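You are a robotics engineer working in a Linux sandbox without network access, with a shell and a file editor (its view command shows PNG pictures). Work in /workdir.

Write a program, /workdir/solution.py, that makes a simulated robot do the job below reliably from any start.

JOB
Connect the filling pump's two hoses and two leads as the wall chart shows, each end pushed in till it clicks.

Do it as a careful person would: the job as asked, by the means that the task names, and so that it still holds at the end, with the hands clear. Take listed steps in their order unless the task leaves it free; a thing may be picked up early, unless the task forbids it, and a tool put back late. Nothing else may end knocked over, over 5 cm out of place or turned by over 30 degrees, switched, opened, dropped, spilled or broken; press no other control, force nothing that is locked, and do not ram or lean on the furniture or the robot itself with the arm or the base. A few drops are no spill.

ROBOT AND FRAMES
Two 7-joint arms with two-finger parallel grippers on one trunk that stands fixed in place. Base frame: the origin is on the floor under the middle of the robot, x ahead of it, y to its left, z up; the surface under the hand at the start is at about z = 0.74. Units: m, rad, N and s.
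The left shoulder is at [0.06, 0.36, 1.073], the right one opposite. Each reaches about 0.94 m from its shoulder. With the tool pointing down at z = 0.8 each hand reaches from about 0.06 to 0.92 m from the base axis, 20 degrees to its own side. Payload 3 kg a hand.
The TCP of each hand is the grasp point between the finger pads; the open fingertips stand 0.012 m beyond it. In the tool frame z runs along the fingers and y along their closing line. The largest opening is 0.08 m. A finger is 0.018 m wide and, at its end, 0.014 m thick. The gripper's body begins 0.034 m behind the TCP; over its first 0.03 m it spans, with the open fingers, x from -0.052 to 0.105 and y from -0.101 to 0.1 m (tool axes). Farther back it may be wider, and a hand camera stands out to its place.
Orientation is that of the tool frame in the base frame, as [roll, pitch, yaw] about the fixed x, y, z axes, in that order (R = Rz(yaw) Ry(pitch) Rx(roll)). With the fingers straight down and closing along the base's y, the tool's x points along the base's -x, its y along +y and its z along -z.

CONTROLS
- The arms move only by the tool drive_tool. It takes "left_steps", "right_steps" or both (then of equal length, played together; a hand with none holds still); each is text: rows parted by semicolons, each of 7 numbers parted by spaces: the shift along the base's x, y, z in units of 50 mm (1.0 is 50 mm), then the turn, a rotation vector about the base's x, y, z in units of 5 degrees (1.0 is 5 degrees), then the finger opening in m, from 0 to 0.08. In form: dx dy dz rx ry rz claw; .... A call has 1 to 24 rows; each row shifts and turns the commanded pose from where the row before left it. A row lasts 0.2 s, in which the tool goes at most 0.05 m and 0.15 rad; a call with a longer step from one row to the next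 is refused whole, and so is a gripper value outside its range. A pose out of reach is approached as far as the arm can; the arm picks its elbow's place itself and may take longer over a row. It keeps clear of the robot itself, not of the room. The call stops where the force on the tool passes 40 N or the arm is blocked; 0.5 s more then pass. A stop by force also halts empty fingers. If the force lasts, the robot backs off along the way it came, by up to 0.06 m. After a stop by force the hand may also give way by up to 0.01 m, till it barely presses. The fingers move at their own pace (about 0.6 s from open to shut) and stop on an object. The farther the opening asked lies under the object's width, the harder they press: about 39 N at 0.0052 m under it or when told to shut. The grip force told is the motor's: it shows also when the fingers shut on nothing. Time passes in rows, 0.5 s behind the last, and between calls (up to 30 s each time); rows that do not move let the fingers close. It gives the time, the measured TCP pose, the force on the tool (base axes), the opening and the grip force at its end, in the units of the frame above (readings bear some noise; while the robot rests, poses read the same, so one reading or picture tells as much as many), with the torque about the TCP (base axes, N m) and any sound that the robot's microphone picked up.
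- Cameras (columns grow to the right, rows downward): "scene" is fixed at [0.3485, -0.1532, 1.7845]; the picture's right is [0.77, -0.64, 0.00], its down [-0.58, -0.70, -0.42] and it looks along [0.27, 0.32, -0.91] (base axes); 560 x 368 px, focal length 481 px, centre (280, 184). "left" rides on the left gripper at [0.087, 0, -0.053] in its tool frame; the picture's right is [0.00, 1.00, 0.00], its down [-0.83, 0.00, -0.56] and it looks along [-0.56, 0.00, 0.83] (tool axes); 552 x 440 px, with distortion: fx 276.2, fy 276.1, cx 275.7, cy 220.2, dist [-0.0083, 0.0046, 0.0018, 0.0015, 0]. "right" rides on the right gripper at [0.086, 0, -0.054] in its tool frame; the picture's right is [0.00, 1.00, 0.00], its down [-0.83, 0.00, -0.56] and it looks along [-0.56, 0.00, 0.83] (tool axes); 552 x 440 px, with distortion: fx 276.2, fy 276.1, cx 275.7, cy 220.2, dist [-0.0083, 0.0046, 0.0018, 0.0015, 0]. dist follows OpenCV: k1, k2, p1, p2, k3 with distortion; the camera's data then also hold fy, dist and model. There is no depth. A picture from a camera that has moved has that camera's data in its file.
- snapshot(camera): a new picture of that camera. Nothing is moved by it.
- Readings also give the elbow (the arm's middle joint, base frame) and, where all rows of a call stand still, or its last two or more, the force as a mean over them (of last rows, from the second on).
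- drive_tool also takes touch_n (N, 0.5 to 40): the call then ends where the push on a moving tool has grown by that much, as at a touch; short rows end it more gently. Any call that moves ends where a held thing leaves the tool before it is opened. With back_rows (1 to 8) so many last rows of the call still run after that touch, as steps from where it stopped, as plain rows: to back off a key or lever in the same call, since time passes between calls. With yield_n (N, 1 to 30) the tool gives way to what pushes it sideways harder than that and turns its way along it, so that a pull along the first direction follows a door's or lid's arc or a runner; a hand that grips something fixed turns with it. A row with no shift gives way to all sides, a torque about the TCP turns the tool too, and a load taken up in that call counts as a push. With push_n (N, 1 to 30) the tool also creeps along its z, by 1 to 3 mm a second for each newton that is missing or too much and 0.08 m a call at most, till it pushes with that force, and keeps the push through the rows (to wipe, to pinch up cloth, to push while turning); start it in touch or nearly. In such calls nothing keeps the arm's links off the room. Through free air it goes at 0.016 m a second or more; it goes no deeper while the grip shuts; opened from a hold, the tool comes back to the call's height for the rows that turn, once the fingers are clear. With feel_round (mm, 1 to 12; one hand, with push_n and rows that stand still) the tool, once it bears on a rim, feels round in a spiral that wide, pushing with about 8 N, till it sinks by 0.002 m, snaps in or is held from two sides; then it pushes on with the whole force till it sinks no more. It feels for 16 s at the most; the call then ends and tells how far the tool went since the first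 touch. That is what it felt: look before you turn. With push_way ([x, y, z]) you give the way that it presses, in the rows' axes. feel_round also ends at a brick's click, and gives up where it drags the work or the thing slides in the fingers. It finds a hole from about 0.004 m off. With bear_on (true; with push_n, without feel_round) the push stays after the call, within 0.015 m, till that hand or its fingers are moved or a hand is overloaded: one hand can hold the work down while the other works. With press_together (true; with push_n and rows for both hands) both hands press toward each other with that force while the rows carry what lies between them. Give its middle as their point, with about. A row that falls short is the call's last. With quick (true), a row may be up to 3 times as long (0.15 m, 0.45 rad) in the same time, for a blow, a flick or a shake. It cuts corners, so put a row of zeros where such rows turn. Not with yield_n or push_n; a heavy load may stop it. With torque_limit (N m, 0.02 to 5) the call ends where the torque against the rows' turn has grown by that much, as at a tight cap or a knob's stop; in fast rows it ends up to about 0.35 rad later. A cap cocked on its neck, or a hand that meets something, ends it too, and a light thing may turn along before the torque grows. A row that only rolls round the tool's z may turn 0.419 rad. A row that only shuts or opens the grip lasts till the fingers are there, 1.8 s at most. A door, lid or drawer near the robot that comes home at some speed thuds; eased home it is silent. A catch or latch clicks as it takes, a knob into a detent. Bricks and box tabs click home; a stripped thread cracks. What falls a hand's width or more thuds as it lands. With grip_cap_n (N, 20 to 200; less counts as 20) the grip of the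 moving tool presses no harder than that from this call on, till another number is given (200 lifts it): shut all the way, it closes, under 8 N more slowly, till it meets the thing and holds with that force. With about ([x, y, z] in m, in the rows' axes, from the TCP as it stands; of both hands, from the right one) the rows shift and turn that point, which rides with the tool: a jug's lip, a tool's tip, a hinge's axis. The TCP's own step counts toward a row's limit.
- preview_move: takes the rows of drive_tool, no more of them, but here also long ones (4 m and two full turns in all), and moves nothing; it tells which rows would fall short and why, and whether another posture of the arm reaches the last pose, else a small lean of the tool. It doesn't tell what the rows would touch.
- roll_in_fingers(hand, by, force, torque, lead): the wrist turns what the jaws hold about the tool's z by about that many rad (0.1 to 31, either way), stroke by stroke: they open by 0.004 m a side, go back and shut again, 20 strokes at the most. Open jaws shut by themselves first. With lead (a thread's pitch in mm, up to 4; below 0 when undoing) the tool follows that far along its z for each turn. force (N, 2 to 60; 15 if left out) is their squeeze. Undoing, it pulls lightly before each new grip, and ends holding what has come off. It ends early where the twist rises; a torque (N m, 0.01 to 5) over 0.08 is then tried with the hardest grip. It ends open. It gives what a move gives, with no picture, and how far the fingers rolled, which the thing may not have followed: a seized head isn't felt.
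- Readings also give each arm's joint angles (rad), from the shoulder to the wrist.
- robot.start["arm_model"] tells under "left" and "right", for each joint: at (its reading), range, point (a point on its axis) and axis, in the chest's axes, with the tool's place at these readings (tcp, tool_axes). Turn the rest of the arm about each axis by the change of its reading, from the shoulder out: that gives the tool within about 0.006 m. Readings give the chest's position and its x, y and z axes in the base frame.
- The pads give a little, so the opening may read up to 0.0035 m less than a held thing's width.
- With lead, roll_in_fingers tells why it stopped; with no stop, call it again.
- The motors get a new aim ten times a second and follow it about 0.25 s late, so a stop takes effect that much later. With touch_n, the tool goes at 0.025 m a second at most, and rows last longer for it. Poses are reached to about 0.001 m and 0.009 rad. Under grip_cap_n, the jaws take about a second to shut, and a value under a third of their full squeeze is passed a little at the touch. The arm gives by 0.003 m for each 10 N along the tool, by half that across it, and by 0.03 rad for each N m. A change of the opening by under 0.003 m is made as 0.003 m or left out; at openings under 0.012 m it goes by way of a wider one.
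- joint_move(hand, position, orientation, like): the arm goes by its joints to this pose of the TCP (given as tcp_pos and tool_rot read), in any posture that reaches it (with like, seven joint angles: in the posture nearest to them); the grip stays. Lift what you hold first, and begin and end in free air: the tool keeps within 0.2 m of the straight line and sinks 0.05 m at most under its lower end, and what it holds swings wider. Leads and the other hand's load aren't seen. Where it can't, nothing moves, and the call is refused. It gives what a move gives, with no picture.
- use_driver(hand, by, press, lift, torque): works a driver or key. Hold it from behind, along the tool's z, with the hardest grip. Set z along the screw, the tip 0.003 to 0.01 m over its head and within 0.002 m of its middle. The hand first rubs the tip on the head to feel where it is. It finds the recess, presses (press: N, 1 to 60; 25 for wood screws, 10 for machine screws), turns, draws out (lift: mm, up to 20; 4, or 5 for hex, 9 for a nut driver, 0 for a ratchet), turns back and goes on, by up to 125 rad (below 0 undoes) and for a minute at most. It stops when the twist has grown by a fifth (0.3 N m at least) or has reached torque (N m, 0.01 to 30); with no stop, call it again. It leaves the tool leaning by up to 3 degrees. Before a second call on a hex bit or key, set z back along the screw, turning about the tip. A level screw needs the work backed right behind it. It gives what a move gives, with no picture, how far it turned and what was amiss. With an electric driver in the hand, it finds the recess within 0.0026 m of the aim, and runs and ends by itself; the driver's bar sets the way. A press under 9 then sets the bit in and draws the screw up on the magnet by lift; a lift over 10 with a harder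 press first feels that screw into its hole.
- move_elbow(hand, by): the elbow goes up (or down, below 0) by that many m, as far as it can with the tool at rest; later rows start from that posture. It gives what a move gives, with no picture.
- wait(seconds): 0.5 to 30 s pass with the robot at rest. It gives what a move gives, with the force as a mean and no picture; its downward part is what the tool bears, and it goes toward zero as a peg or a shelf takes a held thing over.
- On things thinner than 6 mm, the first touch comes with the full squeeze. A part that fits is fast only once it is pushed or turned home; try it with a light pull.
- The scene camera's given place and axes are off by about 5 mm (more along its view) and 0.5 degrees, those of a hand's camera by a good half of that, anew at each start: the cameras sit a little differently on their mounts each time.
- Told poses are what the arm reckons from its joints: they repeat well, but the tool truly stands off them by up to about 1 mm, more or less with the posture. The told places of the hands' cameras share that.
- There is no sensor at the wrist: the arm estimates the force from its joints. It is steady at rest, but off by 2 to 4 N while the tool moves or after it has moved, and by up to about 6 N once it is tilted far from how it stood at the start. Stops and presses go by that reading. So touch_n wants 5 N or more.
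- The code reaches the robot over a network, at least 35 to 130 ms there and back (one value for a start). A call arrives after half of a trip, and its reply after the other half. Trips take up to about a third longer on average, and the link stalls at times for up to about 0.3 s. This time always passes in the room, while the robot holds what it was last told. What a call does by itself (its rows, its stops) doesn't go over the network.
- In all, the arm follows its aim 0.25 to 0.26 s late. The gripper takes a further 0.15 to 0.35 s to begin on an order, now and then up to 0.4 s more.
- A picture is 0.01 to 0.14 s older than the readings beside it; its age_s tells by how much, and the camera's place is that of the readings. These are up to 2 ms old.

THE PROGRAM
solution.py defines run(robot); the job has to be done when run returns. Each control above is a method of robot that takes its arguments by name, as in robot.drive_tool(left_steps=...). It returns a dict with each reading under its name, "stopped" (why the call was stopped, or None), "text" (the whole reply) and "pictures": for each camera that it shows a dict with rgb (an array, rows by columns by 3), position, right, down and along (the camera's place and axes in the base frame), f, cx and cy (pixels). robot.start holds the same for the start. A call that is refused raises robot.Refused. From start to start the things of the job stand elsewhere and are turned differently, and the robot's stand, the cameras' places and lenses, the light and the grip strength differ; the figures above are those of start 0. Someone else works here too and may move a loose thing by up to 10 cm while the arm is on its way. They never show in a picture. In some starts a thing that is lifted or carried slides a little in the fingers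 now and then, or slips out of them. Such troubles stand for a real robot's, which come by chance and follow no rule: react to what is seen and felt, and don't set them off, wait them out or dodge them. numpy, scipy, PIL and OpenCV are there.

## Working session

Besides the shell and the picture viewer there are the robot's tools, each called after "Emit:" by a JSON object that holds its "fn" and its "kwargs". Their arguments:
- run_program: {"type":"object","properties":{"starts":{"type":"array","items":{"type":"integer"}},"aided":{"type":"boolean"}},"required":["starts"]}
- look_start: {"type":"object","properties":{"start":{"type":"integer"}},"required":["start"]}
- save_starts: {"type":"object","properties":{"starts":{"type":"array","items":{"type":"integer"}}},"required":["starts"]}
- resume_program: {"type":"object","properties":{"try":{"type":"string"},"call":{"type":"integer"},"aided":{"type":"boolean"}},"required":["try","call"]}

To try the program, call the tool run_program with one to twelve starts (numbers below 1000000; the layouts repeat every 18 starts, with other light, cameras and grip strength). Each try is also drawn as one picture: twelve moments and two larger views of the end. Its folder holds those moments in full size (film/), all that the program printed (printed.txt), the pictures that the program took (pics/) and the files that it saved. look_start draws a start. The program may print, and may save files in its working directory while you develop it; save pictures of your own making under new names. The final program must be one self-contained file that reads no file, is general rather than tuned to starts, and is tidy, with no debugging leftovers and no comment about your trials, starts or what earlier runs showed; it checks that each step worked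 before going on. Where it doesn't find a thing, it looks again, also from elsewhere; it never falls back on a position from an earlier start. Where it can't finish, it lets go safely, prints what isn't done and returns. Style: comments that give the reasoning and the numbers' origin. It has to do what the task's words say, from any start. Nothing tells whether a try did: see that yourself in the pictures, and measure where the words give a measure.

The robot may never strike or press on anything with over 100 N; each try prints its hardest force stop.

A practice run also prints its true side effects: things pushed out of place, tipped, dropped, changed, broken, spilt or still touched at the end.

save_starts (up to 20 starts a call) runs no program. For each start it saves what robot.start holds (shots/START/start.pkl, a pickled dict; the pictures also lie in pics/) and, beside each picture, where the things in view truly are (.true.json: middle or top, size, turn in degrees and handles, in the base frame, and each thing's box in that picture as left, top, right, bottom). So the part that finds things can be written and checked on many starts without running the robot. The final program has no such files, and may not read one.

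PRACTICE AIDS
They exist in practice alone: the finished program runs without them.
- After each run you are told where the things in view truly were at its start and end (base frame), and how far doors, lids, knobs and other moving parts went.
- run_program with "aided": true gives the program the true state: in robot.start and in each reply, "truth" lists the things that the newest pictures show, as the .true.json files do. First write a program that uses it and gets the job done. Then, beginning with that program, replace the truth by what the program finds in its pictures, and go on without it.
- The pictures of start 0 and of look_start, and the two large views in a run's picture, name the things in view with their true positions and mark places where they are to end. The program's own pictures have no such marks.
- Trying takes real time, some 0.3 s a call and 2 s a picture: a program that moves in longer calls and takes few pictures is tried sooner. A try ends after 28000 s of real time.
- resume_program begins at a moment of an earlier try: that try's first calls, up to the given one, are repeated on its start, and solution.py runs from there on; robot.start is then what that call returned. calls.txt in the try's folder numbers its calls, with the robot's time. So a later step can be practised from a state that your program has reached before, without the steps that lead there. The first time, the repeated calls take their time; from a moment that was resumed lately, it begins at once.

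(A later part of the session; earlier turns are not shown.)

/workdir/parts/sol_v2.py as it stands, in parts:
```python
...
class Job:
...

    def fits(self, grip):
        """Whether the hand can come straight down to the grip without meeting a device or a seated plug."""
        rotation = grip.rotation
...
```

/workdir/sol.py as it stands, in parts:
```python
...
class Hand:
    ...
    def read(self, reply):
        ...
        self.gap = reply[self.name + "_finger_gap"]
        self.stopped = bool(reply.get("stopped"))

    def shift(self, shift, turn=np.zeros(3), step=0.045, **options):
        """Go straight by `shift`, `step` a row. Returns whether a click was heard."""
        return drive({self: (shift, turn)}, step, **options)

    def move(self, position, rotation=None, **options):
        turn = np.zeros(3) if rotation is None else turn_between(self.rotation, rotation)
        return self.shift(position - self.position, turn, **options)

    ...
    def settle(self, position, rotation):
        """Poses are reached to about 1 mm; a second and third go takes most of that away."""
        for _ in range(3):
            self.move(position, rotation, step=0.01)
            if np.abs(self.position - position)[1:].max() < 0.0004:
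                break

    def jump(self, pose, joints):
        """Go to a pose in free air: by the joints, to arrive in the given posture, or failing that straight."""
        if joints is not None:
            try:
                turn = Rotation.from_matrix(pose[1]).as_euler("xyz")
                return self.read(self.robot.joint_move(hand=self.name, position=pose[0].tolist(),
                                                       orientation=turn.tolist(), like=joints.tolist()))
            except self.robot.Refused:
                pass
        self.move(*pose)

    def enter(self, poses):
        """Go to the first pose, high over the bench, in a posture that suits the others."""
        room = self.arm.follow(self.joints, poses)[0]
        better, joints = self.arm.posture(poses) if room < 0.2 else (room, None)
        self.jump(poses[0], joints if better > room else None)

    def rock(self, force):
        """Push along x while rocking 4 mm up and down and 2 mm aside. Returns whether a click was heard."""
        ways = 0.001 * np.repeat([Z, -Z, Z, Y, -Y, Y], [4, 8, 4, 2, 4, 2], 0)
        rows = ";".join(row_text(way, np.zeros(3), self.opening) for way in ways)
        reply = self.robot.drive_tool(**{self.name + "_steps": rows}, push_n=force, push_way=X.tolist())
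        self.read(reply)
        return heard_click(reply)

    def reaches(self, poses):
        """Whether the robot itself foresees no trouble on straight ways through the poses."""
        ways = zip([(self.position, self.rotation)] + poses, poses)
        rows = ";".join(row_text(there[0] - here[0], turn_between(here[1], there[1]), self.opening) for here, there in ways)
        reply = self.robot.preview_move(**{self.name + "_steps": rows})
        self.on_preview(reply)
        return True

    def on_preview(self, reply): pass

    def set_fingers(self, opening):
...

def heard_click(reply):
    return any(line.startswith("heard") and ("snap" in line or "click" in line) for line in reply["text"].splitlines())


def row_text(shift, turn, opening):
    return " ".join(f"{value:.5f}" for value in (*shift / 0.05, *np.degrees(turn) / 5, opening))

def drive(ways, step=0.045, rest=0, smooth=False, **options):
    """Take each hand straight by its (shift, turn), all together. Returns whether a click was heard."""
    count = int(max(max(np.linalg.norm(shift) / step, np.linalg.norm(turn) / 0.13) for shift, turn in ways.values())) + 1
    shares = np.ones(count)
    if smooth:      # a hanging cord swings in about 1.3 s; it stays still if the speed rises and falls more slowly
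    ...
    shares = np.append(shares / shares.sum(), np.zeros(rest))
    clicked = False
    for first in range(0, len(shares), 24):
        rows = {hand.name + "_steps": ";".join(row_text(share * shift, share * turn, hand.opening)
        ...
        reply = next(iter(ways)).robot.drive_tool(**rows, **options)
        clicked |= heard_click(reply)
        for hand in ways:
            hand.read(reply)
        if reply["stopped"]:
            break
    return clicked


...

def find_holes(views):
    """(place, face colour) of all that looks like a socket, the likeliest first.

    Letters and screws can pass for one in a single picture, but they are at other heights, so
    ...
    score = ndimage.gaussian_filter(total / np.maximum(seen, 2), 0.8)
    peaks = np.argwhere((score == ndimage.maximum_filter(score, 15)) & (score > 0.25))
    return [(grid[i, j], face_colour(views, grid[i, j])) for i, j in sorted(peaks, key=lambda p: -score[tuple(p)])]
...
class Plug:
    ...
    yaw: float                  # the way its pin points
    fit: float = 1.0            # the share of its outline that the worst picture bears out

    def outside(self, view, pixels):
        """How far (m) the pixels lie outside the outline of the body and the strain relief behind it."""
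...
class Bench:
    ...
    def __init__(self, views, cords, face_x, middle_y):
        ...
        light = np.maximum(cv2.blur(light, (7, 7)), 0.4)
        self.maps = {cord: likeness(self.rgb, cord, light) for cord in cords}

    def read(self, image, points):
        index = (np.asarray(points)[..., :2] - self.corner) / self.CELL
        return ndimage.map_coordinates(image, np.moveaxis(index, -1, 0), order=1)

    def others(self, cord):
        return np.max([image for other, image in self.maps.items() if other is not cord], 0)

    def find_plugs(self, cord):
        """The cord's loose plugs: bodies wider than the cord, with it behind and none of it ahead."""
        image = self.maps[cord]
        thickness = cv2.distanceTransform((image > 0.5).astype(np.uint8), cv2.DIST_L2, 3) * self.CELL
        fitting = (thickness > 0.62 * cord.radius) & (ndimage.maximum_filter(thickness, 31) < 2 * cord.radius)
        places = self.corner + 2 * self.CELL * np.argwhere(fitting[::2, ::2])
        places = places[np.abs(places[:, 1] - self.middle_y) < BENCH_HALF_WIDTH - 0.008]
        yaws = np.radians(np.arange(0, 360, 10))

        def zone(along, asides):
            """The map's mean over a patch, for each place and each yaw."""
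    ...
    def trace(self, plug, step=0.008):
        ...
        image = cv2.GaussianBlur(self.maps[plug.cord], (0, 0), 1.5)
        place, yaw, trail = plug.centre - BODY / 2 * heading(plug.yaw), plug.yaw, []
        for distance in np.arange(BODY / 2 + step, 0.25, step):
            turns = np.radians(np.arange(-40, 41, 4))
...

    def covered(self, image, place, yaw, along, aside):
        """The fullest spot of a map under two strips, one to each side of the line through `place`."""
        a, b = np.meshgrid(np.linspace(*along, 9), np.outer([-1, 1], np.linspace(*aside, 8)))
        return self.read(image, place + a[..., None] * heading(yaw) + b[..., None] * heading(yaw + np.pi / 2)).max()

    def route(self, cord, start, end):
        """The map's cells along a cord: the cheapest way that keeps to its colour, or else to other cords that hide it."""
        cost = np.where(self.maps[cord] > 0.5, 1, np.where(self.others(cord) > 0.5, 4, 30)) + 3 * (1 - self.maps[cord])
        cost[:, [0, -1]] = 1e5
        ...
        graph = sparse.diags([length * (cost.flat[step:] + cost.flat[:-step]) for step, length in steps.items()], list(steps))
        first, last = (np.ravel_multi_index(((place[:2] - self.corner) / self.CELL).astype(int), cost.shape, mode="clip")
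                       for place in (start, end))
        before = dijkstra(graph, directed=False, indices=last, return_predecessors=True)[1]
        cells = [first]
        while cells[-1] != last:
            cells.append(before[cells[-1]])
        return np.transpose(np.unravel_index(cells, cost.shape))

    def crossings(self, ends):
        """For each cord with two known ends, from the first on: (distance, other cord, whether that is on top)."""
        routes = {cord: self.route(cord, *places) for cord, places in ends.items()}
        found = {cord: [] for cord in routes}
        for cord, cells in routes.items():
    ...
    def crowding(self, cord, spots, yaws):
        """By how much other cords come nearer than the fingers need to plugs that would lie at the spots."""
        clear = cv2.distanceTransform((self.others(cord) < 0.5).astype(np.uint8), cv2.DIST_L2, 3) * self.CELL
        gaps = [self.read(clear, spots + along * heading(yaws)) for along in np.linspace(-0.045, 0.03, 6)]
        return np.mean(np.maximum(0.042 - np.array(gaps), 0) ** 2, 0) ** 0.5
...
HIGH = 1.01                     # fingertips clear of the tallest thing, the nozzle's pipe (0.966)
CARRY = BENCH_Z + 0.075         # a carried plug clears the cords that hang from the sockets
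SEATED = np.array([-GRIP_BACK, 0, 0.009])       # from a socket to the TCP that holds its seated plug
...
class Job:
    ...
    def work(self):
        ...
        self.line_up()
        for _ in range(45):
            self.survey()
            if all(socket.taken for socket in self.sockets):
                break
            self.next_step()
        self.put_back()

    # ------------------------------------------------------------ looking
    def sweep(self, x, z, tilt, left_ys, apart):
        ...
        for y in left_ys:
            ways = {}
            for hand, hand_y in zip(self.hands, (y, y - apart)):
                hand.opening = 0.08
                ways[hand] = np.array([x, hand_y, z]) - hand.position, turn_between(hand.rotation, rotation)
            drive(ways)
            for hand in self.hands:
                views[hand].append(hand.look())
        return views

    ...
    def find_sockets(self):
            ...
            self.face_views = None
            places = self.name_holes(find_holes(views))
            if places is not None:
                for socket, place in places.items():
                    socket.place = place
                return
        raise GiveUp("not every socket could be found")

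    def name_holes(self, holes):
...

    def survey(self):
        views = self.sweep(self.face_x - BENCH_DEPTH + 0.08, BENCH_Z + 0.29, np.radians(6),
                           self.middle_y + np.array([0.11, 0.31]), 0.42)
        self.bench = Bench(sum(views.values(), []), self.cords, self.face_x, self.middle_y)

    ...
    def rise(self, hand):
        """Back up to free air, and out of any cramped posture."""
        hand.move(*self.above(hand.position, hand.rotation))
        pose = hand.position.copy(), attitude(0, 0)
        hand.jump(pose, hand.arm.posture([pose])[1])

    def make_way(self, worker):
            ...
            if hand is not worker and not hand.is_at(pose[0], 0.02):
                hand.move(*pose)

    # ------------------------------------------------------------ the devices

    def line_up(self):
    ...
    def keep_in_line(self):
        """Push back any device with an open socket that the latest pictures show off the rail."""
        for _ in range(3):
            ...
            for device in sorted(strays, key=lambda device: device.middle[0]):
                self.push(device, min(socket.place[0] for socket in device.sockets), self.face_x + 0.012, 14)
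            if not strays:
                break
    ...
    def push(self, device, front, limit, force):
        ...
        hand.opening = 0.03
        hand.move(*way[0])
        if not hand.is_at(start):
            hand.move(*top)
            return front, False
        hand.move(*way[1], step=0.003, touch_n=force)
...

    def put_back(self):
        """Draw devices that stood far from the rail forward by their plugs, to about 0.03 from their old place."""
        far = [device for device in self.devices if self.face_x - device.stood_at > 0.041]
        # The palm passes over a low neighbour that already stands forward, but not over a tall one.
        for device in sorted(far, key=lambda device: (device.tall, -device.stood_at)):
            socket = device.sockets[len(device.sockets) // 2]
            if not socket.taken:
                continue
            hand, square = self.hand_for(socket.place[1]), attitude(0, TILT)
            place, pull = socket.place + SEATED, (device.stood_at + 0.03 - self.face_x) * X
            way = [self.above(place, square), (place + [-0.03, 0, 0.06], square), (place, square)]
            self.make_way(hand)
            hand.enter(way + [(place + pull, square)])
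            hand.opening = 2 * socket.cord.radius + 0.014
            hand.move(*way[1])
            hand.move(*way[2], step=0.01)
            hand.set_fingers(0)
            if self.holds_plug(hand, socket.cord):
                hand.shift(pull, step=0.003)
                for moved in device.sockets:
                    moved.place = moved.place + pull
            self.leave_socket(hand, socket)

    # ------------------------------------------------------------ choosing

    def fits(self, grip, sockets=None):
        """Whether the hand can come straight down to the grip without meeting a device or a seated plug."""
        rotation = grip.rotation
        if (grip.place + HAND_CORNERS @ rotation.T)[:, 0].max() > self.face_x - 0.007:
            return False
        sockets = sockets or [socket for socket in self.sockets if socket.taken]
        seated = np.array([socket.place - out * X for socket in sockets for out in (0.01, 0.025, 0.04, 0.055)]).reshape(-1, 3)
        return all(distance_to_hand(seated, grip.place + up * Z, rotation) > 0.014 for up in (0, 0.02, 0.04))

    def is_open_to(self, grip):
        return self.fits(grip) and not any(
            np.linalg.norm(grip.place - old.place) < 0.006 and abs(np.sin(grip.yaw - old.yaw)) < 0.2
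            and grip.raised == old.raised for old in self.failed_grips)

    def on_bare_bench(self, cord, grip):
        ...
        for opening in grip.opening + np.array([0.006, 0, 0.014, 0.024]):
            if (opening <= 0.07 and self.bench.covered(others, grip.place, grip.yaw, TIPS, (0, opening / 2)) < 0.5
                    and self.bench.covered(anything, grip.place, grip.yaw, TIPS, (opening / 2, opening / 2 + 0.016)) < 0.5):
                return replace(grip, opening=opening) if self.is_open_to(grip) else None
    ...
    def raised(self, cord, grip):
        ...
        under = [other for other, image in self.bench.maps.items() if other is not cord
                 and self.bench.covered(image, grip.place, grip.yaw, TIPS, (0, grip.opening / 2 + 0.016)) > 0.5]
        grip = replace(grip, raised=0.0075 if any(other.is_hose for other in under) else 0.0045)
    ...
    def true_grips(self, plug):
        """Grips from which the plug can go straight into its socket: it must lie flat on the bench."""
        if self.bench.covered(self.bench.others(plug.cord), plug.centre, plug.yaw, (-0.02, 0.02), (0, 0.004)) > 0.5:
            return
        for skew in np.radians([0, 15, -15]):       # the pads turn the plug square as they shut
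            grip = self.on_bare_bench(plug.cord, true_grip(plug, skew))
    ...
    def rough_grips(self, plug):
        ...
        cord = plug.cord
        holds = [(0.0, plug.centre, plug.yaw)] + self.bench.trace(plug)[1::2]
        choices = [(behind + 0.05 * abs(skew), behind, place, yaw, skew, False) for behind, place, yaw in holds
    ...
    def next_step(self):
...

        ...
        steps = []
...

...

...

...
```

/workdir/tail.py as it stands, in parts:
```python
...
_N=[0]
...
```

```bash
cd /workdir; cp sol.py parts/sol_v4.py; cat ed.py; cat > e4.py <<'E'
from ed import Ed
e=Ed('sol.py')
# ---- hand
e.rep('''    def rock(self, force):
        """Push along x while rocking 4 mm up and down and 2 mm aside. Returns whether a click was heard."""
        ways = 0.001 * np.repeat([Z, -Z, Z, Y, -Y, Y], [4, 8, 4, 2, 4, 2], 0)
        rows = ";".join(row_text(way, np.zeros(3), self.opening) for way in ways)
        reply = self.robot.drive_tool(**{self.name + "_steps": rows}, push_n=force, push_way=X.tolist())
        self.read(reply)
        return heard_click(reply)

    def reaches(self, poses):
        """Whether the robot itself foresees no trouble on straight ways through the poses."""
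        ways = zip([(self.position, self.rotation)] + poses, poses)
        rows = ";".join(row_text(there[0] - here[0], turn_between(here[1], there[1]), self.opening) for here, there in ways)
        reply = self.robot.preview_move(**{self.name + "_steps": rows})
        self.on_preview(reply)
        return True

    def on_preview(self, reply): pass
''','''    def make_sure(self, pose):
        """A cramped arm falls short of a pose even in free air; in another posture it gets there."""
        if not self.is_at(pose[0], 0.01) and self.position[2] > HIGH - 0.06:
            self.jump(pose, self.arm.posture([pose])[1])

    def rock(self, pivot, force):
        """Keep pushing along x and swing about the pivot, till a click is heard. Returns whether one was.

        A plug only passes its catch within about 2 degrees of the socket's line. Lowering the wrist
        levels one whose rear is high; one whose rear is low meets the hole's wall, turns in the
        fingers and comes level on the way back. Raising the wrist, the hand would meet the device."""
        for turn in np.radians([-3 * Y, -3 * Y, -4 * Y, 4 * Y, 3 * Y, 3 * Y, 3 * Z, -3 * Z, -3 * Z, 3 * Z]):
            self.shift(np.zeros(3), turn, turn_step=0.009, about=(pivot - self.position).tolist(),
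                       push_n=force, push_way=X.tolist())
            if self.clicked or self.stopped:
                break
        return self.clicked
''')
e.rep('''        self.stopped = bool(reply.get("stopped"))
''','''        self.stopped = bool(reply.get("stopped"))
        heard = " ".join(line for line in reply.get("text", "").splitlines() if line.startswith("heard"))
        self.clicked, self.popped = "snap" in heard or "click" in heard, "pop" in heard
''')
e.rep('''        """Go straight by `shift`, `step` a row. Returns whether a click was heard."""
        return drive({self: (shift, turn)}, step, **options)
''','''        """Go straight by `shift`, `step` a row."""
        drive({self: (shift, turn)}, step, **options)
''')
e.rep('''        return self.shift(position - self.position, turn, **options)''','''        self.shift(position - self.position, turn, **options)''')
e.rep('''def heard_click(reply):
    return any(line.startswith("heard") and ("snap" in line or "click" in line) for line in reply["text"].splitlines())


''','')
e.rep('''def drive(ways, step=0.045, rest=0, smooth=False, **options):
    """Take each hand straight by its (shift, turn), all together. Returns whether a click was heard."""
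    count = int(max(max(np.linalg.norm(shift) / step, np.linalg.norm(turn) / 0.13) for shift, turn in ways.values())) + 1
''','''def drive(ways, step=0.045, turn_step=0.13, rest=0, smooth=False, **options):
    """Take each hand straight by its (shift, turn), all together."""
    count = int(max(max(np.linalg.norm(shift) / step, np.linalg.norm(turn) / turn_step) for shift, turn in ways.values())) + 1
''')
e.rep('''    clicked = False
    for first''','''    for first''')
e.rep('''        clicked |= heard_click(reply)
        for hand in ways:
            hand.read(reply)
        if reply["stopped"]:
            break
    return clicked
''','''        for hand in ways:
            hand.read(reply)
        if reply["stopped"] or any(hand.clicked for hand in ways):
            break
''')
# ---- holes
e.rep('''def find_holes(views):
    """(place, face colour) of all that looks like a socket, the likeliest first.
''','''def find_holes(views, least=0.25):
    """(place, face colour) of all that looks like a socket, the likeliest first. Holes score over 0.5.
''')
e.rep('''(score > 0.25))''','''(score > least))''')
# ---- plug
e.rep('''    fit: float = 1.0            # the share of its outline that the worst picture bears out
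''','''    fit: float = 1.0            # the share of its outline that the worst picture bears out
    unseen: float = 0.0         # if it is only inferred: from its middle to where its cord is last seen
''')
e.rep('''        self.maps = {cord: likeness(self.rgb, cord, light) for cord in cords}
''','''        self.maps = {cord: likeness(self.rgb, cord, light) for cord in cords}
        self.plugs = {cord: sorted(self.find_plugs(cord), key=lambda plug: -cord.side * plug.centre[1]) for cord in cords}
        self.drop_shadows(next(cord for cord in cords if cord.colour == "black"))

    def drop_shadows(self, black):
        """The narrow shadows beside other cords are as dark as the black lead; there only its own route counts."""
        ends = [socket.place for socket in black.sockets if socket.taken] + [plug.centre for plug in self.plugs[black]]
        if len(ends) == 2:
            route = np.ones(self.maps[black].shape, np.uint8)
            route[tuple(self.route(black, *ends).T)] = 0
            for plug in self.plugs[black]:
                cv2.circle(route, self.cell(plug.centre)[::-1], 14, 0, -1)
            off_route = cv2.distanceTransform(route, cv2.DIST_L2, 3) * self.CELL > 0.005
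            self.maps[black][off_route & (self.clearance(black) < 0.025)] = 0

    def cell(self, place):
        index = ((place[:2] - self.corner) / self.CELL).round().astype(int)
        return tuple(np.clip(index, 0, np.array(self.rgb.shape[:2]) - 1).tolist())
''')
e.rep('''    def find_plugs(self, cord):
''','''    def clearance(self, cord):
        """A map of the distance to the nearest other cord."""
        return cv2.distanceTransform((self.others(cord) < 0.5).astype(np.uint8), cv2.DIST_L2, 3) * self.CELL

    def find_plugs(self, cord):
''')
e.rep('''        clear = cv2.distanceTransform((self.others(cord) < 0.5).astype(np.uint8), cv2.DIST_L2, 3) * self.CELL
''','''        clear = self.clearance(cord)
''')
e.rep('''        place, yaw, trail = plug.centre - BODY / 2 * heading(plug.yaw), plug.yaw, []
        for distance in np.arange(BODY / 2 + step, 0.25, step):''','''        first = plug.unseen or BODY / 2
        place, yaw, trail = plug.centre - first * heading(plug.yaw), plug.yaw, []
        for distance in first + np.arange(step, 0.235, step):''')
e.rep('''    def covered(self, image, place, yaw, along, aside):
        """The fullest spot of a map under two strips, one to each side of the line through `place`."""
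        a, b = np.meshgrid(np.linspace(*along, 9), np.outer([-1, 1], np.linspace(*aside, 8)))
        return self.read(image, place + a[..., None] * heading(yaw) + b[..., None] * heading(yaw + np.pi / 2)).max()

    def route(self, cord, start, end):
        """The map's cells along a cord: the cheapest way that keeps to its colour, or else to other cords that hide it."""
''','''    def covered(self, image, place, yaw, along, aside, sides=(-1, 1)):
        """Whether a map shows anything under strips to either side of the line through `place`."""
        a, b = np.meshgrid(np.linspace(*along, 12), np.outer(sides, np.linspace(*aside, 8)))
        return self.read(image, place + a[..., None] * heading(yaw) + b[..., None] * heading(yaw + np.pi / 2)).max() > 0.5

    def lies_flat(self, plug):
        """Whether no other cord runs over the plug's body, or goes in at one side of it and out at the other."""
        others, along, beside = self.others(plug.cord), (-0.02, 0.02), plug.cord.radius + np.array([0, 0.004])
        return not (plug.unseen or self.covered(others, plug.centre, plug.yaw, along, (0, 0.004))
                    or all(self.covered(others, plug.centre, plug.yaw, along, beside, [side]) for side in (-1, 1)))

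    def route(self, cord, start, end=None):
        """The map's cells along a cord, to `end` or else as far as it is seen.

        It is the cheapest way that keeps to the cord's colour, or else to other cords that hide it."""
''')
e.rep('''        first, last = (np.ravel_multi_index(((place[:2] - self.corner) / self.CELL).astype(int), cost.shape, mode="clip")
                       for place in (start, end))
        before = dijkstra(graph, directed=False, indices=last, return_predecessors=True)[1]
        cells = [first]
        while cells[-1] != last:
            cells.append(before[cells[-1]])
        return np.transpose(np.unravel_index(cells, cost.shape))

    def crossings(self, ends):
        """For each cord with two known ends, from the first on: (distance, other cord, whether that is on top)."""
        routes = {cord: self.route(cord, *places) for cord, places in ends.items()}
''','''        first = np.ravel_multi_index(self.cell(start), cost.shape)
        costs, before = dijkstra(graph, directed=False, indices=first, return_predecessors=True)
        if end is None:
            pieces = ndimage.label(self.maps[cord][:, 1:-1] > 0.5)[0]
            long = np.pad((pieces > 0) & (np.bincount(pieces.ravel())[pieces] > 150), ((0, 0), (1, 1)))     # 4 cm of lead
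            cells = [np.argmax(costs * long.ravel()) if long.any() else first]
        else:
            cells = [np.ravel_multi_index(self.cell(end), cost.shape)]
        while cells[-1] != first:
            cells.append(before[cells[-1]])
        return np.transpose(np.unravel_index(cells[::-1], cost.shape))

    def infer_plug(self, cord):
        """For a plug that is hidden or hangs over the edge: where it would be if its cord ran straight on; or None."""
        middle = np.array([self.face_x - BENCH_DEPTH / 2, self.middle_y])
        start = cord.anchor.place if cord.anchor else self.corner + self.CELL * self.route(cord, middle)[-1]
        places = self.corner + self.CELL * self.route(cord, start)[::-10]
        if len(places) < 8:
            return None
        missing = cord.length - np.linalg.norm(np.diff(places, axis=0), axis=1).sum()
        unseen = np.clip(missing if cord.anchor else missing / 2, 0, 0.25) + BODY
        yaw = np.arctan2(*(places[1] - places[3])[::-1])
        return Plug(cord, np.append(places[1], BENCH_Z + cord.radius) + unseen * heading(yaw), yaw, 0, unseen)

    def crossings(self):
        """For each cord with two loose plugs, from the outer one on: (distance, other cord, whether that is on top)."""
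        routes = {cord: self.route(cord, *(plug.centre for plug in plugs)) for cord, plugs in self.plugs.items() if len(plugs) == 2}
''')
# ---- job
e.rep('''CARRY = BENCH_Z''','''CAREFUL = 0.02                  # a row's length among the things: an unforeseen touch then ends well under 100 N
CARRY = BENCH_Z''')
e.rep('''        for _ in range(45):
            self.survey()
            if all(socket.taken for socket in self.sockets):
                break
            self.next_step()
        self.put_back()
''','''        for _ in range(3):
            self.connect_all()
            self.put_back()
            if self.all_seated():
                return
            self.find_sockets()
            self.keep_in_line()

    def connect_all(self):
        stalls = 0
        for _ in range(60):     # a tangle takes some 20 steps
            if all(socket.taken for socket in self.sockets):
                return
            self.survey(stalls)
            stalls = 0 if self.next_step() else stalls + 1
            if stalls > 3:
                raise GiveUp("no plug can be found or reached")
            if stalls:
                self.failed_grips.clear()
        raise GiveUp("the cords could not be sorted out")
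''')
e.rep('''            ways = {}
            for hand, hand_y in zip(self.hands, (y, y - apart)):
                hand.opening = 0.08
                ways[hand] = np.array([x, hand_y, z]) - hand.position, turn_between(hand.rotation, rotation)
            drive(ways)
            for hand in self.hands:
                views[hand].append(hand.look())
''','''            places = {hand: np.array([x, hand_y, z]) for hand, hand_y in zip(self.hands, (y, y - apart))}
            for hand in self.hands:
                hand.opening = 0.08
            drive({hand: (place - hand.position, turn_between(hand.rotation, rotation)) for hand, place in places.items()})
            for hand, place in places.items():
                hand.make_sure((place, rotation))
                views[hand].append(hand.look())
''')
e.rep('''            places = self.name_holes(find_holes(views))
            if places is not None:
                for socket, place in places.items():
                    socket.place = place
                return
        raise GiveUp("not every socket could be found")
''','''            places = self.name_holes([hole for hole in find_holes(views) if hole[0][0] < (self.face_x or np.inf) + 0.015])
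            if places is not None:
                for socket, place in places.items():
                    socket.place = place
                return
        if self.face_x is None:     # later on, a cord may hide a socket, and its last place still holds
            raise GiveUp("not every socket could be found")

    def all_seated(self):
        """Look whether any socket shows its hole again, and if so count it as open."""
        for place, colour in find_holes(sum(self.sweep_faces().values(), []), least=0.45):
            socket = min(self.sockets, key=lambda socket: abs(socket.place[1] - place[1]))
            if socket.taken and colour == socket.device.face_colour and place[0] < self.face_x + 0.015:
                print(f"{socket.cord.name}: it has come out of {socket.name}")
                socket.taken = False
        return all(socket.taken for socket in self.sockets)
''')
e.rep('''    def survey(self):
        views = self.sweep(self.face_x - BENCH_DEPTH + 0.08, BENCH_Z + 0.29, np.radians(6),
                           self.middle_y + np.array([0.11, 0.31]), 0.42)
''','''    def survey(self, again=0):
        """Map the bench from four places above its front; each time `again`, from a little elsewhere."""
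        views = self.sweep(self.face_x - BENCH_DEPTH + 0.08 + 0.015 * again, BENCH_Z + 0.29, np.radians(6),
                           self.middle_y + np.array([0.11, 0.31]) + 0.025 * again * (-1) ** again, 0.42)
''')
e.rep('''        hand.move(*self.above(hand.position, hand.rotation))
        pose = hand.position.copy(), attitude(0, 0)
        hand.jump(pose, hand.arm.posture([pose])[1])
''','''        top = self.above(hand.position, hand.rotation)
        hand.move(*top)
        if hand.position[2] < HIGH - 0.06:      # it met something, or a joint's end
            hand.move(np.append(hand.position[:2], HIGH), attitude(0, 0), step=CAREFUL)
        if hand.position[2] > HIGH - 0.06:
            pose = top[0], attitude(0, 0)
            hand.jump(pose, hand.arm.posture([pose])[1])
''')
e.rep('''                hand.move(*pose)

    # ------------------------------------------------------------ the devices''','''                hand.move(*pose)
                hand.make_sure(pose)

    # ------------------------------------------------------------ the devices''')
e.rep('''        """Push back any device with an open socket that the latest pictures show off the rail."""''','''        """Push back any device that was last seen off the rail."""''')
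e.rep('''                self.push(device, min(socket.place[0] for socket in device.sockets), self.face_x + 0.012, 14)
            if not strays:''','''                front = self.push(device, min(socket.place[0] for socket in device.sockets), self.face_x + 0.012, 14)[0]
                for socket in device.sockets:
                    socket.place[0] = front
            if not strays:''')
e.rep('''        hand.move(*way[0])
        if not hand.is_at(start):
            hand.move(*top)
            return front, False''','''        hand.move(*way[0], step=CAREFUL)
        if not hand.is_at(start):
            self.rise(hand)
            return front, False''')
e.cut('    def put_back(self):','    # ------------------------------------------------------------ choosing','''    def put_back(self):
        """Draw devices that were slid far forward again by their plugs, to within 0.04 of where they stood."""
        far = [device for device in self.devices if self.face_x - device.stood_at > 0.044]
        # The palm passes over a low neighbour that already stands forward, but not over a tall one.
        for device in sorted(far, key=lambda device: (device.tall, -device.stood_at)):
            socket = device.sockets[len(device.sockets) // 2]
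            hand, square = self.hand_for(socket.place[1]), attitude(0, TILT)
            place, pull = socket.place + SEATED, (device.stood_at + 0.036 - self.face_x) * X
            way = [self.above(place, square), (place + [-0.03, 0, 0.06], square), (place, square)]
            self.make_way(hand)
            hand.enter(way + [(place + pull, square)])
            hand.opening = 2 * socket.cord.radius + 0.014
            hand.move(*way[1], step=CAREFUL)
            hand.move(*way[2], step=0.01)
            hand.set_fingers(0)
            if self.holds_plug(hand, socket.cord) and self.draw(hand, socket, pull):
                for moved in device.sockets:
                    moved.place = moved.place + pull
            self.leave_socket(hand, socket)

    def draw(self, hand, socket, pull):
        """Pull a device along by the seated plug in the hand. Returns whether the plug held."""
        # A plug creeps out under 7 N. With the device's front lifted, even a heavy one slides at half of that.
        seated, lift = hand.position.copy(), (0.005 if socket.device.tall else 0.003) * Z
        hand.shift(lift, step=0.002)
        count = int(np.linalg.norm(pull) / 0.008) + 1       # a pin that gives way is then still in its hole
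        for _ in range(count):
            hand.shift(pull / count, step=0.002)
            if hand.popped:
                print(f"The {socket.device.name} stays at the rail: its plug gave way when it was drawn forward.")
                socket.device.stood_at = self.face_x
                hand.shift(-lift, step=0.002)
                self.push_home(hand, socket, seated)
                return False
        hand.shift(-lift, step=0.002)
        return True

''')
e.rep('''    def fits(self, grip, sockets=None):
        """Whether the hand can come straight down to the grip without meeting a device or a seated plug."""''','''    def fits(self, grip):
        """Whether the hand can come straight down to the grip without meeting a device or a seated plug."""''')
e.rep('''        sockets = sockets or [socket for socket in self.sockets if socket.taken]
        seated = np.array([socket.place - out * X for socket in sockets for out in (0.01, 0.025, 0.04, 0.055)]).reshape(-1, 3)
''','''        seated = np.reshape([socket.place - out * X for socket in self.sockets if socket.taken
                             for out in (0.01, 0.025, 0.04, 0.055)], (-1, 3))
''')
e.rep('''        return self.fits(grip) and not any(
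''','''        """Whether the grip fits, hasn't failed before, and leaves the low camera clear of loose plugs."""
        loose = np.reshape([plug.centre + along * heading(plug.yaw) for plug in sum(self.bench.plugs.values(), [])
                            for along in (-0.012, 0, 0.012) if np.linalg.norm(plug.centre - grip.place) > 0.07], (-1, 3))
        return self.fits(grip) and distance_to_hand(loose, grip.place, grip.rotation) > 0.008 and not any(
''')
e.rep('''            if (opening <= 0.07 and self.bench.covered(others, grip.place, grip.yaw, TIPS, (0, opening / 2)) < 0.5
                    and self.bench.covered(anything, grip.place, grip.yaw, TIPS, (opening / 2, opening / 2 + 0.016)) < 0.5):''','''            if not (opening > 0.07 or self.bench.covered(others, grip.place, grip.yaw, TIPS, (0, opening / 2))
                    or self.bench.covered(anything, grip.place, grip.yaw, TIPS, (opening / 2, opening / 2 + 0.016))):''')
e.rep('''(0, grip.opening / 2 + 0.016)) > 0.5]''','''(0, grip.opening / 2 + 0.016))]''')
e.rep('''        if self.bench.covered(self.bench.others(plug.cord), plug.centre, plug.yaw, (-0.02, 0.02), (0, 0.004)) > 0.5:
            return
        for skew in np.radians([0, 15, -15]):       # the pads turn the plug square as they shut''','''        for skew in np.radians([0, 15, -15]) if self.bench.lies_flat(plug) else ():     # the pads turn it square''')
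e.rep('''        holds = [(0.0, plug.centre, plug.yaw)] + self.bench.trace(plug)[1::2]
        choices = [(behind + 0.05 * abs(skew), behind, place, yaw, skew, False) for behind, place, yaw in holds
''','''        body = [] if plug.unseen else [(0.0, plug.centre, plug.yaw)]
        choices = [(behind + 0.05 * abs(skew), behind, place, yaw, skew, False)
                   for behind, place, yaw in body + self.bench.trace(plug)[1::2]
''')
e.rep('''        choices += [(0.11 + 0.05 * abs(skew), *holds[0], skew, True) for skew in np.radians([0, 35, -35])]''','''        choices += [(0.11 + 0.05 * abs(skew), *hold, skew, True) for hold in body for skew in np.radians([0, 35, -35])]''')
e.rep('''        """Handle one plug or cord, choosing the step of least cost that the arms can make.
''','''        """Handle one plug or cord by the step of least cost that the arms can make. Returns whether there was one.
''')
e.rep('''        plugs = {cord: sorted(self.bench.find_plugs(cord), key=lambda plug: -cord.side * plug.centre[1])
                 for cord in self.cords if cord.open_sockets}
        crossings = self.bench.crossings({cord: [plug.centre for plug in found] for cord, found in plugs.items() if len(found) == 2})
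        self.on_crossings(crossings)
        steps = []
        for cord, found in filter(lambda item: item[1], plugs.items()):
            late = 2 * (cord.misses // 3) +''','''        crossings = self.bench.crossings()
        self.on_crossings(crossings)
        steps = []
        for cord in filter(lambda cord: cord.open_sockets, self.cords):
            found = self.bench.plugs[cord] or [self.bench.infer_plug(cord)]
            if found[0] is None:
                continue
            late = 2 * (cord.misses // 3) +''')
e.rep('''        if not any(step(*things) for _, step, *things in sorted(steps, key=lambda step: step[0])):
            raise GiveUp("no plug can be reached")
''','''        return any(step(*things) for _, step, *things in sorted(steps, key=lambda step: step[0]))
''')
e.rep('''        """Come down over a grip; returns the pictures taken on the way."""''','''        """Come down over a grip. Returns the pictures taken on the way, or none if something is in the way."""''')
e.rep('''            hand.move(grip.place + height * Z, grip.rotation)
            views.append(hand.look())
        return views
''','''            hand.move(grip.place + height * Z, grip.rotation, step=CAREFUL)
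            if hand.stopped:
                self.rise(hand)
                self.find_sockets()
                self.keep_in_line()
                return []
            views.append(hand.look())
        return views
''')
e.rep('''        view = self.hover(hand, poses, grip)[0]
        spot = np.append(grip.place[:2], BENCH_Z + cord.radius / 2) + lattice(*[np.arange(-0.004, 0.0041, 0.001)] * 2, 0)
        bench = np.median(view.rgb[:280], (0, 1))
        if view.shows(spot).all() and likeness(view.sample(view.rgb, spot) / bench, cord, 1).max() < 0.5:
            self.rise(hand)     # it has been moved: survey again
            return False
''','''        spot = np.append(grip.place[:2], BENCH_Z + cord.radius / 2) + lattice(*[np.arange(-0.004, 0.0041, 0.001)] * 2, 0)
        if not any(likeness(view.sample(view.rgb, spot) / np.median(view.rgb[:280], (0, 1)), cord, 1).max() > 0.5
                   for view in self.hover(hand, poses, grip)[:1]):
            self.failed_grips.append(grip)
            self.rise(hand)     # it has been moved: survey again
            return False
''')
e.rep('''        hand.reaches([(grip.place, grip.rotation)] + way)
''','')
e.rep('''        for offset in 0.001 * np.array([0 * Y, 6 * Y, 0 * Y, 2.5 * Z, -2.5 * Z, 2 * Y, -2 * Y]):''','''        for offset in 0.001 * np.array([0 * Y, 6 * Y, 0 * Y, 2.5 * Z, -2.5 * Z, 2 * Y, -2 * Y, 5 * Z, -5 * Z]):''')
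e.rep('''                # Going back to the hole's own line on the way in turns a slanting plug straight.
                if hand.move(home + 0.007 * X + offset * Y, step=0.002, touch_n=24) or hand.rock(24) or hand.rock(30):
                    return True
                break''','''                # Going back toward the hole's own height on the way in turns a slanting plug toward level.
                if self.push_home(hand, socket, home + offset * [1, 1, 0.3]):
                    return True
                break''')
e.rep('''    def lay_down(self, hand, cord):''','''    def push_home(self, hand, socket, home):
        """Push a plug whose pin is in the hole till it clicks, the TCP then being at `home`. Returns whether it did."""
        square = attitude(0, TILT)
        for force in (24, 27, 27):      # the plugs take 15 to 20 N
            # The arm gives by 7 mm under that push.
            hand.move(home + 0.007 * X, square, step=0.002, touch_n=force)
            if hand.clicked or hand.rock(np.array([self.face_x + 0.004, home[1], SOCKET_Z]), force):
                return True
            # A plug that jams stands 6 mm out. It stays there when let go, and loses any twist it had in the fingers.
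            home = np.array([self.face_x, home[1], SOCKET_Z]) + SEATED
            hand.set_fingers(2 * socket.cord.radius + 0.006)
            hand.move(home - 0.006 * X, square, step=0.002)
            hand.set_fingers(0)
            if not self.holds_plug(hand, socket.cord):
                break
        return False

    def lay_down(self, hand, cord):''')
e.rep('''    except GiveUp as reason:
        print("Stopped:", reason)
    job.make_way(None)
''','''    except (GiveUp, robot.Refused) as reason:
        print("Stopped:", reason)
    for hand in job.hands:
        if hand.position[2] < HIGH - 0.06:
            job.let_go(hand, 0.016)
    job.make_way(None)
''')
e.save()
t=Ed('tail.py')
t.rep('''def _rk2(s,f):
    c=_rk(s,f); _log('      rock',f,''','''def _rk2(s,p,f):
    c=_rk(s,p,f); _log('      rock',np.degrees(turn_between(attitude(0,TILT),s.rotation))[1:].round().astype(int).tolist().__repr__().replace(' ',''),''')
t.rep('''def _pv(s,r):
    if 'every row is in reach' not in r['text']: _log('PREVIEW',r['text'][:400])
_PV=[]; Hand.on_preview=_pv
''','')
t.rep("def _sv(s,r):","def _sv(s,r,*a):")
t.rep("    c=_drive(ways,*a,**k)\n","    _drive(ways,*a,**k); c=any(h.clicked for h in ways)\n    if any(h.popped for h in ways): _log('!! POP')\n")
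t.rep("in(9,24)","in(9,24,27)")
t.rep("elif 'touch_n' not in k and","elif 'touch_n' not in k and 'push_n' not in k and")
t.rep("    return c\n_J","_J")
t.rep("'fit %.2f raised %.1f'" if False else "plug.fit,grip.raised*1e3),","plug.fit,grip.raised*1e3),'UNSEEN %.0f'%(plug.unseen*1e3) if plug.unseen else '',")
t.save()
E
python3 e4.py && sh mk.sh && python3 t23.py 015_start58 yellow 4 5 6 7 10 12 13 && python3 t23.py 015_start56 yellow 5 6 7 8
```

```text
class Ed:
    def __init__(s,f): s.f=f; s.s=open(f).read()
    def rep(s,a,b):
        assert a in s.s,a
        s.s=s.s.replace(a,b)
    def cut(s,a,b,new):
        i=s.s.index(a); j=s.s.index(b,i); s.s=s.s[:i]+new+s.s[j:]
    def save(s): open(s.f,'w').write(s.s)
4 [0.566 0.035 0.746] 53 grips 3 wrap 53.0
    [np.float64(0.38), np.float64(0.31)]
    [np.float64(0.34), np.float64(0.3)]
    [np.float64(0.41), np.float64(0.29)]
5 [ 0.546 -0.032  0.746] 71 grips 3 wrap 71.0
    [np.float64(0.34), np.float64(0.26)]
    [np.float64(0.2), np.float64(0.26)]
    [np.float64(0.25), np.float64(0.26)]
6 [ 0.546 -0.089  0.746] 73 grips 3 wrap 73.0
    [np.float64(0.23), np.float64(0.26)]
    [np.float64(0.08), np.float64(0.27)]
    [np.float64(0.33), np.float64(0.27)]
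7 [ 0.518 -0.135  0.746] 100 grips 2 wrap 100.0
    [0, np.float64(0.27)]
    [np.float64(0.03), np.float64(0.34)]
10 [0.553 0.002 0.746] 41 grips 2 wrap 41.0
    [np.float64(0.31), np.float64(0.23)]
    [np.float64(0.33), np.float64(0.25)]
12 [0.555 0.001 0.746] 41 grips 2 wrap 41.0
    [np.float64(0.3), np.float64(0.24)]
    [np.float64(0.33), np.float64(0.25)]
13 [ 0.567 -0.071  0.746] 33 grips 3 wrap 33.0
    [np.float64(0.4), np.float64(0.17)]
    [np.float64(0.36), np.float64(0.23)]
    [np.float64(0.27), np.float64(0.2)]
5 [0.501 0.063 0.746] 73 grips 3 wrap 73.0
    [np.float64(0.4), np.float64(0.31)]
    [np.float64(0.32), np.float64(0.34)]
    [np.float64(0.44), np.float64(0.25)]
6 [ 0.588 -0.139  0.746] 43 grips 1 wrap 43.0
    [np.float64(0.32), np.float64(0.15)]
7 [ 0.596 -0.181  0.746] 49 grips 2 wrap 49.0
    [np.float64(0.29), np.float64(0.29)]
    [0, np.float64(0.33)]
8 [ 0.587 -0.229  0.746] 71 grips 3 wrap 71.0
    [0, np.float64(0.29)]
    [0, np.float64(0.26)]
    [0, np.float64(0.27)]
```

```bash
cd /workdir; cat > t26.py <<'E'
from t22 import *
ims=[]
for run,n,taken in [('015_start56',34,'red'),('015_start56',36,'red'),('015_start56',42,'red'),('015_start56',22,'red'),('015_start58',5,'yellow'),('015_start58',1,None)]:
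    try: j=bench_of(run,n)
    except Exception as e: print(n,e); continue
    ys=[.33,.195,.087,.029,-.029,-.087,-.196,-.326]
    for s,y in zip(j.sockets,ys): s.place=np.array([j.face_x,j.middle_y+y,.79])
    c=[c for c in j.cords if c.colour==(taken or 'black')][0]; c.sockets[0].taken=bool(taken)
    b=j.bench; p=b.infer_plug(c); print(n,len(b.plugs[c]),p.centre,np.degrees(p.yaw).round(),p.unseen)
    im=np.ascontiguousarray(np.uint8(np.clip(b.rgb*.8,0,1)*255))
    px=lambda q:tuple(((q[:2]-b.corner)*1e3)[::-1].astype(int).tolist())
    cv2.line(im,px(p.centre),px(p.centre-p.unseen*heading(p.yaw)),(0,160,0),2)
    G=list(islice(j.rough_grips(p),12))
    for g in G: cv2.circle(im,px(g.place),3,(255,0,255),-1)
    ims.append(cv2.resize(im,None,fx=.7,fy=.7))
ims+=[ims[0]*0]*(len(ims)%2)
Image.fromarray(np.vstack([np.hstack(ims[i:i+2]) for i in range(0,len(ims),2)])).save('v/d.png')
E
python3 t26.py
```

```text
34 1 [0.594 0.185 0.748] 61.0 0.03
36 1 [0.567 0.161 0.748] 68.0 0.03
42 0 [ 0.178 -0.208  0.748] 180.0 0.23748373568627548
22 1 [0.554 0.118 0.748] 53.0 0.03
5 1 [ 0.559 -0.     0.746] 68.0 0.03
1 2 [0.611 0.06  0.746] -57.0 0.03
```

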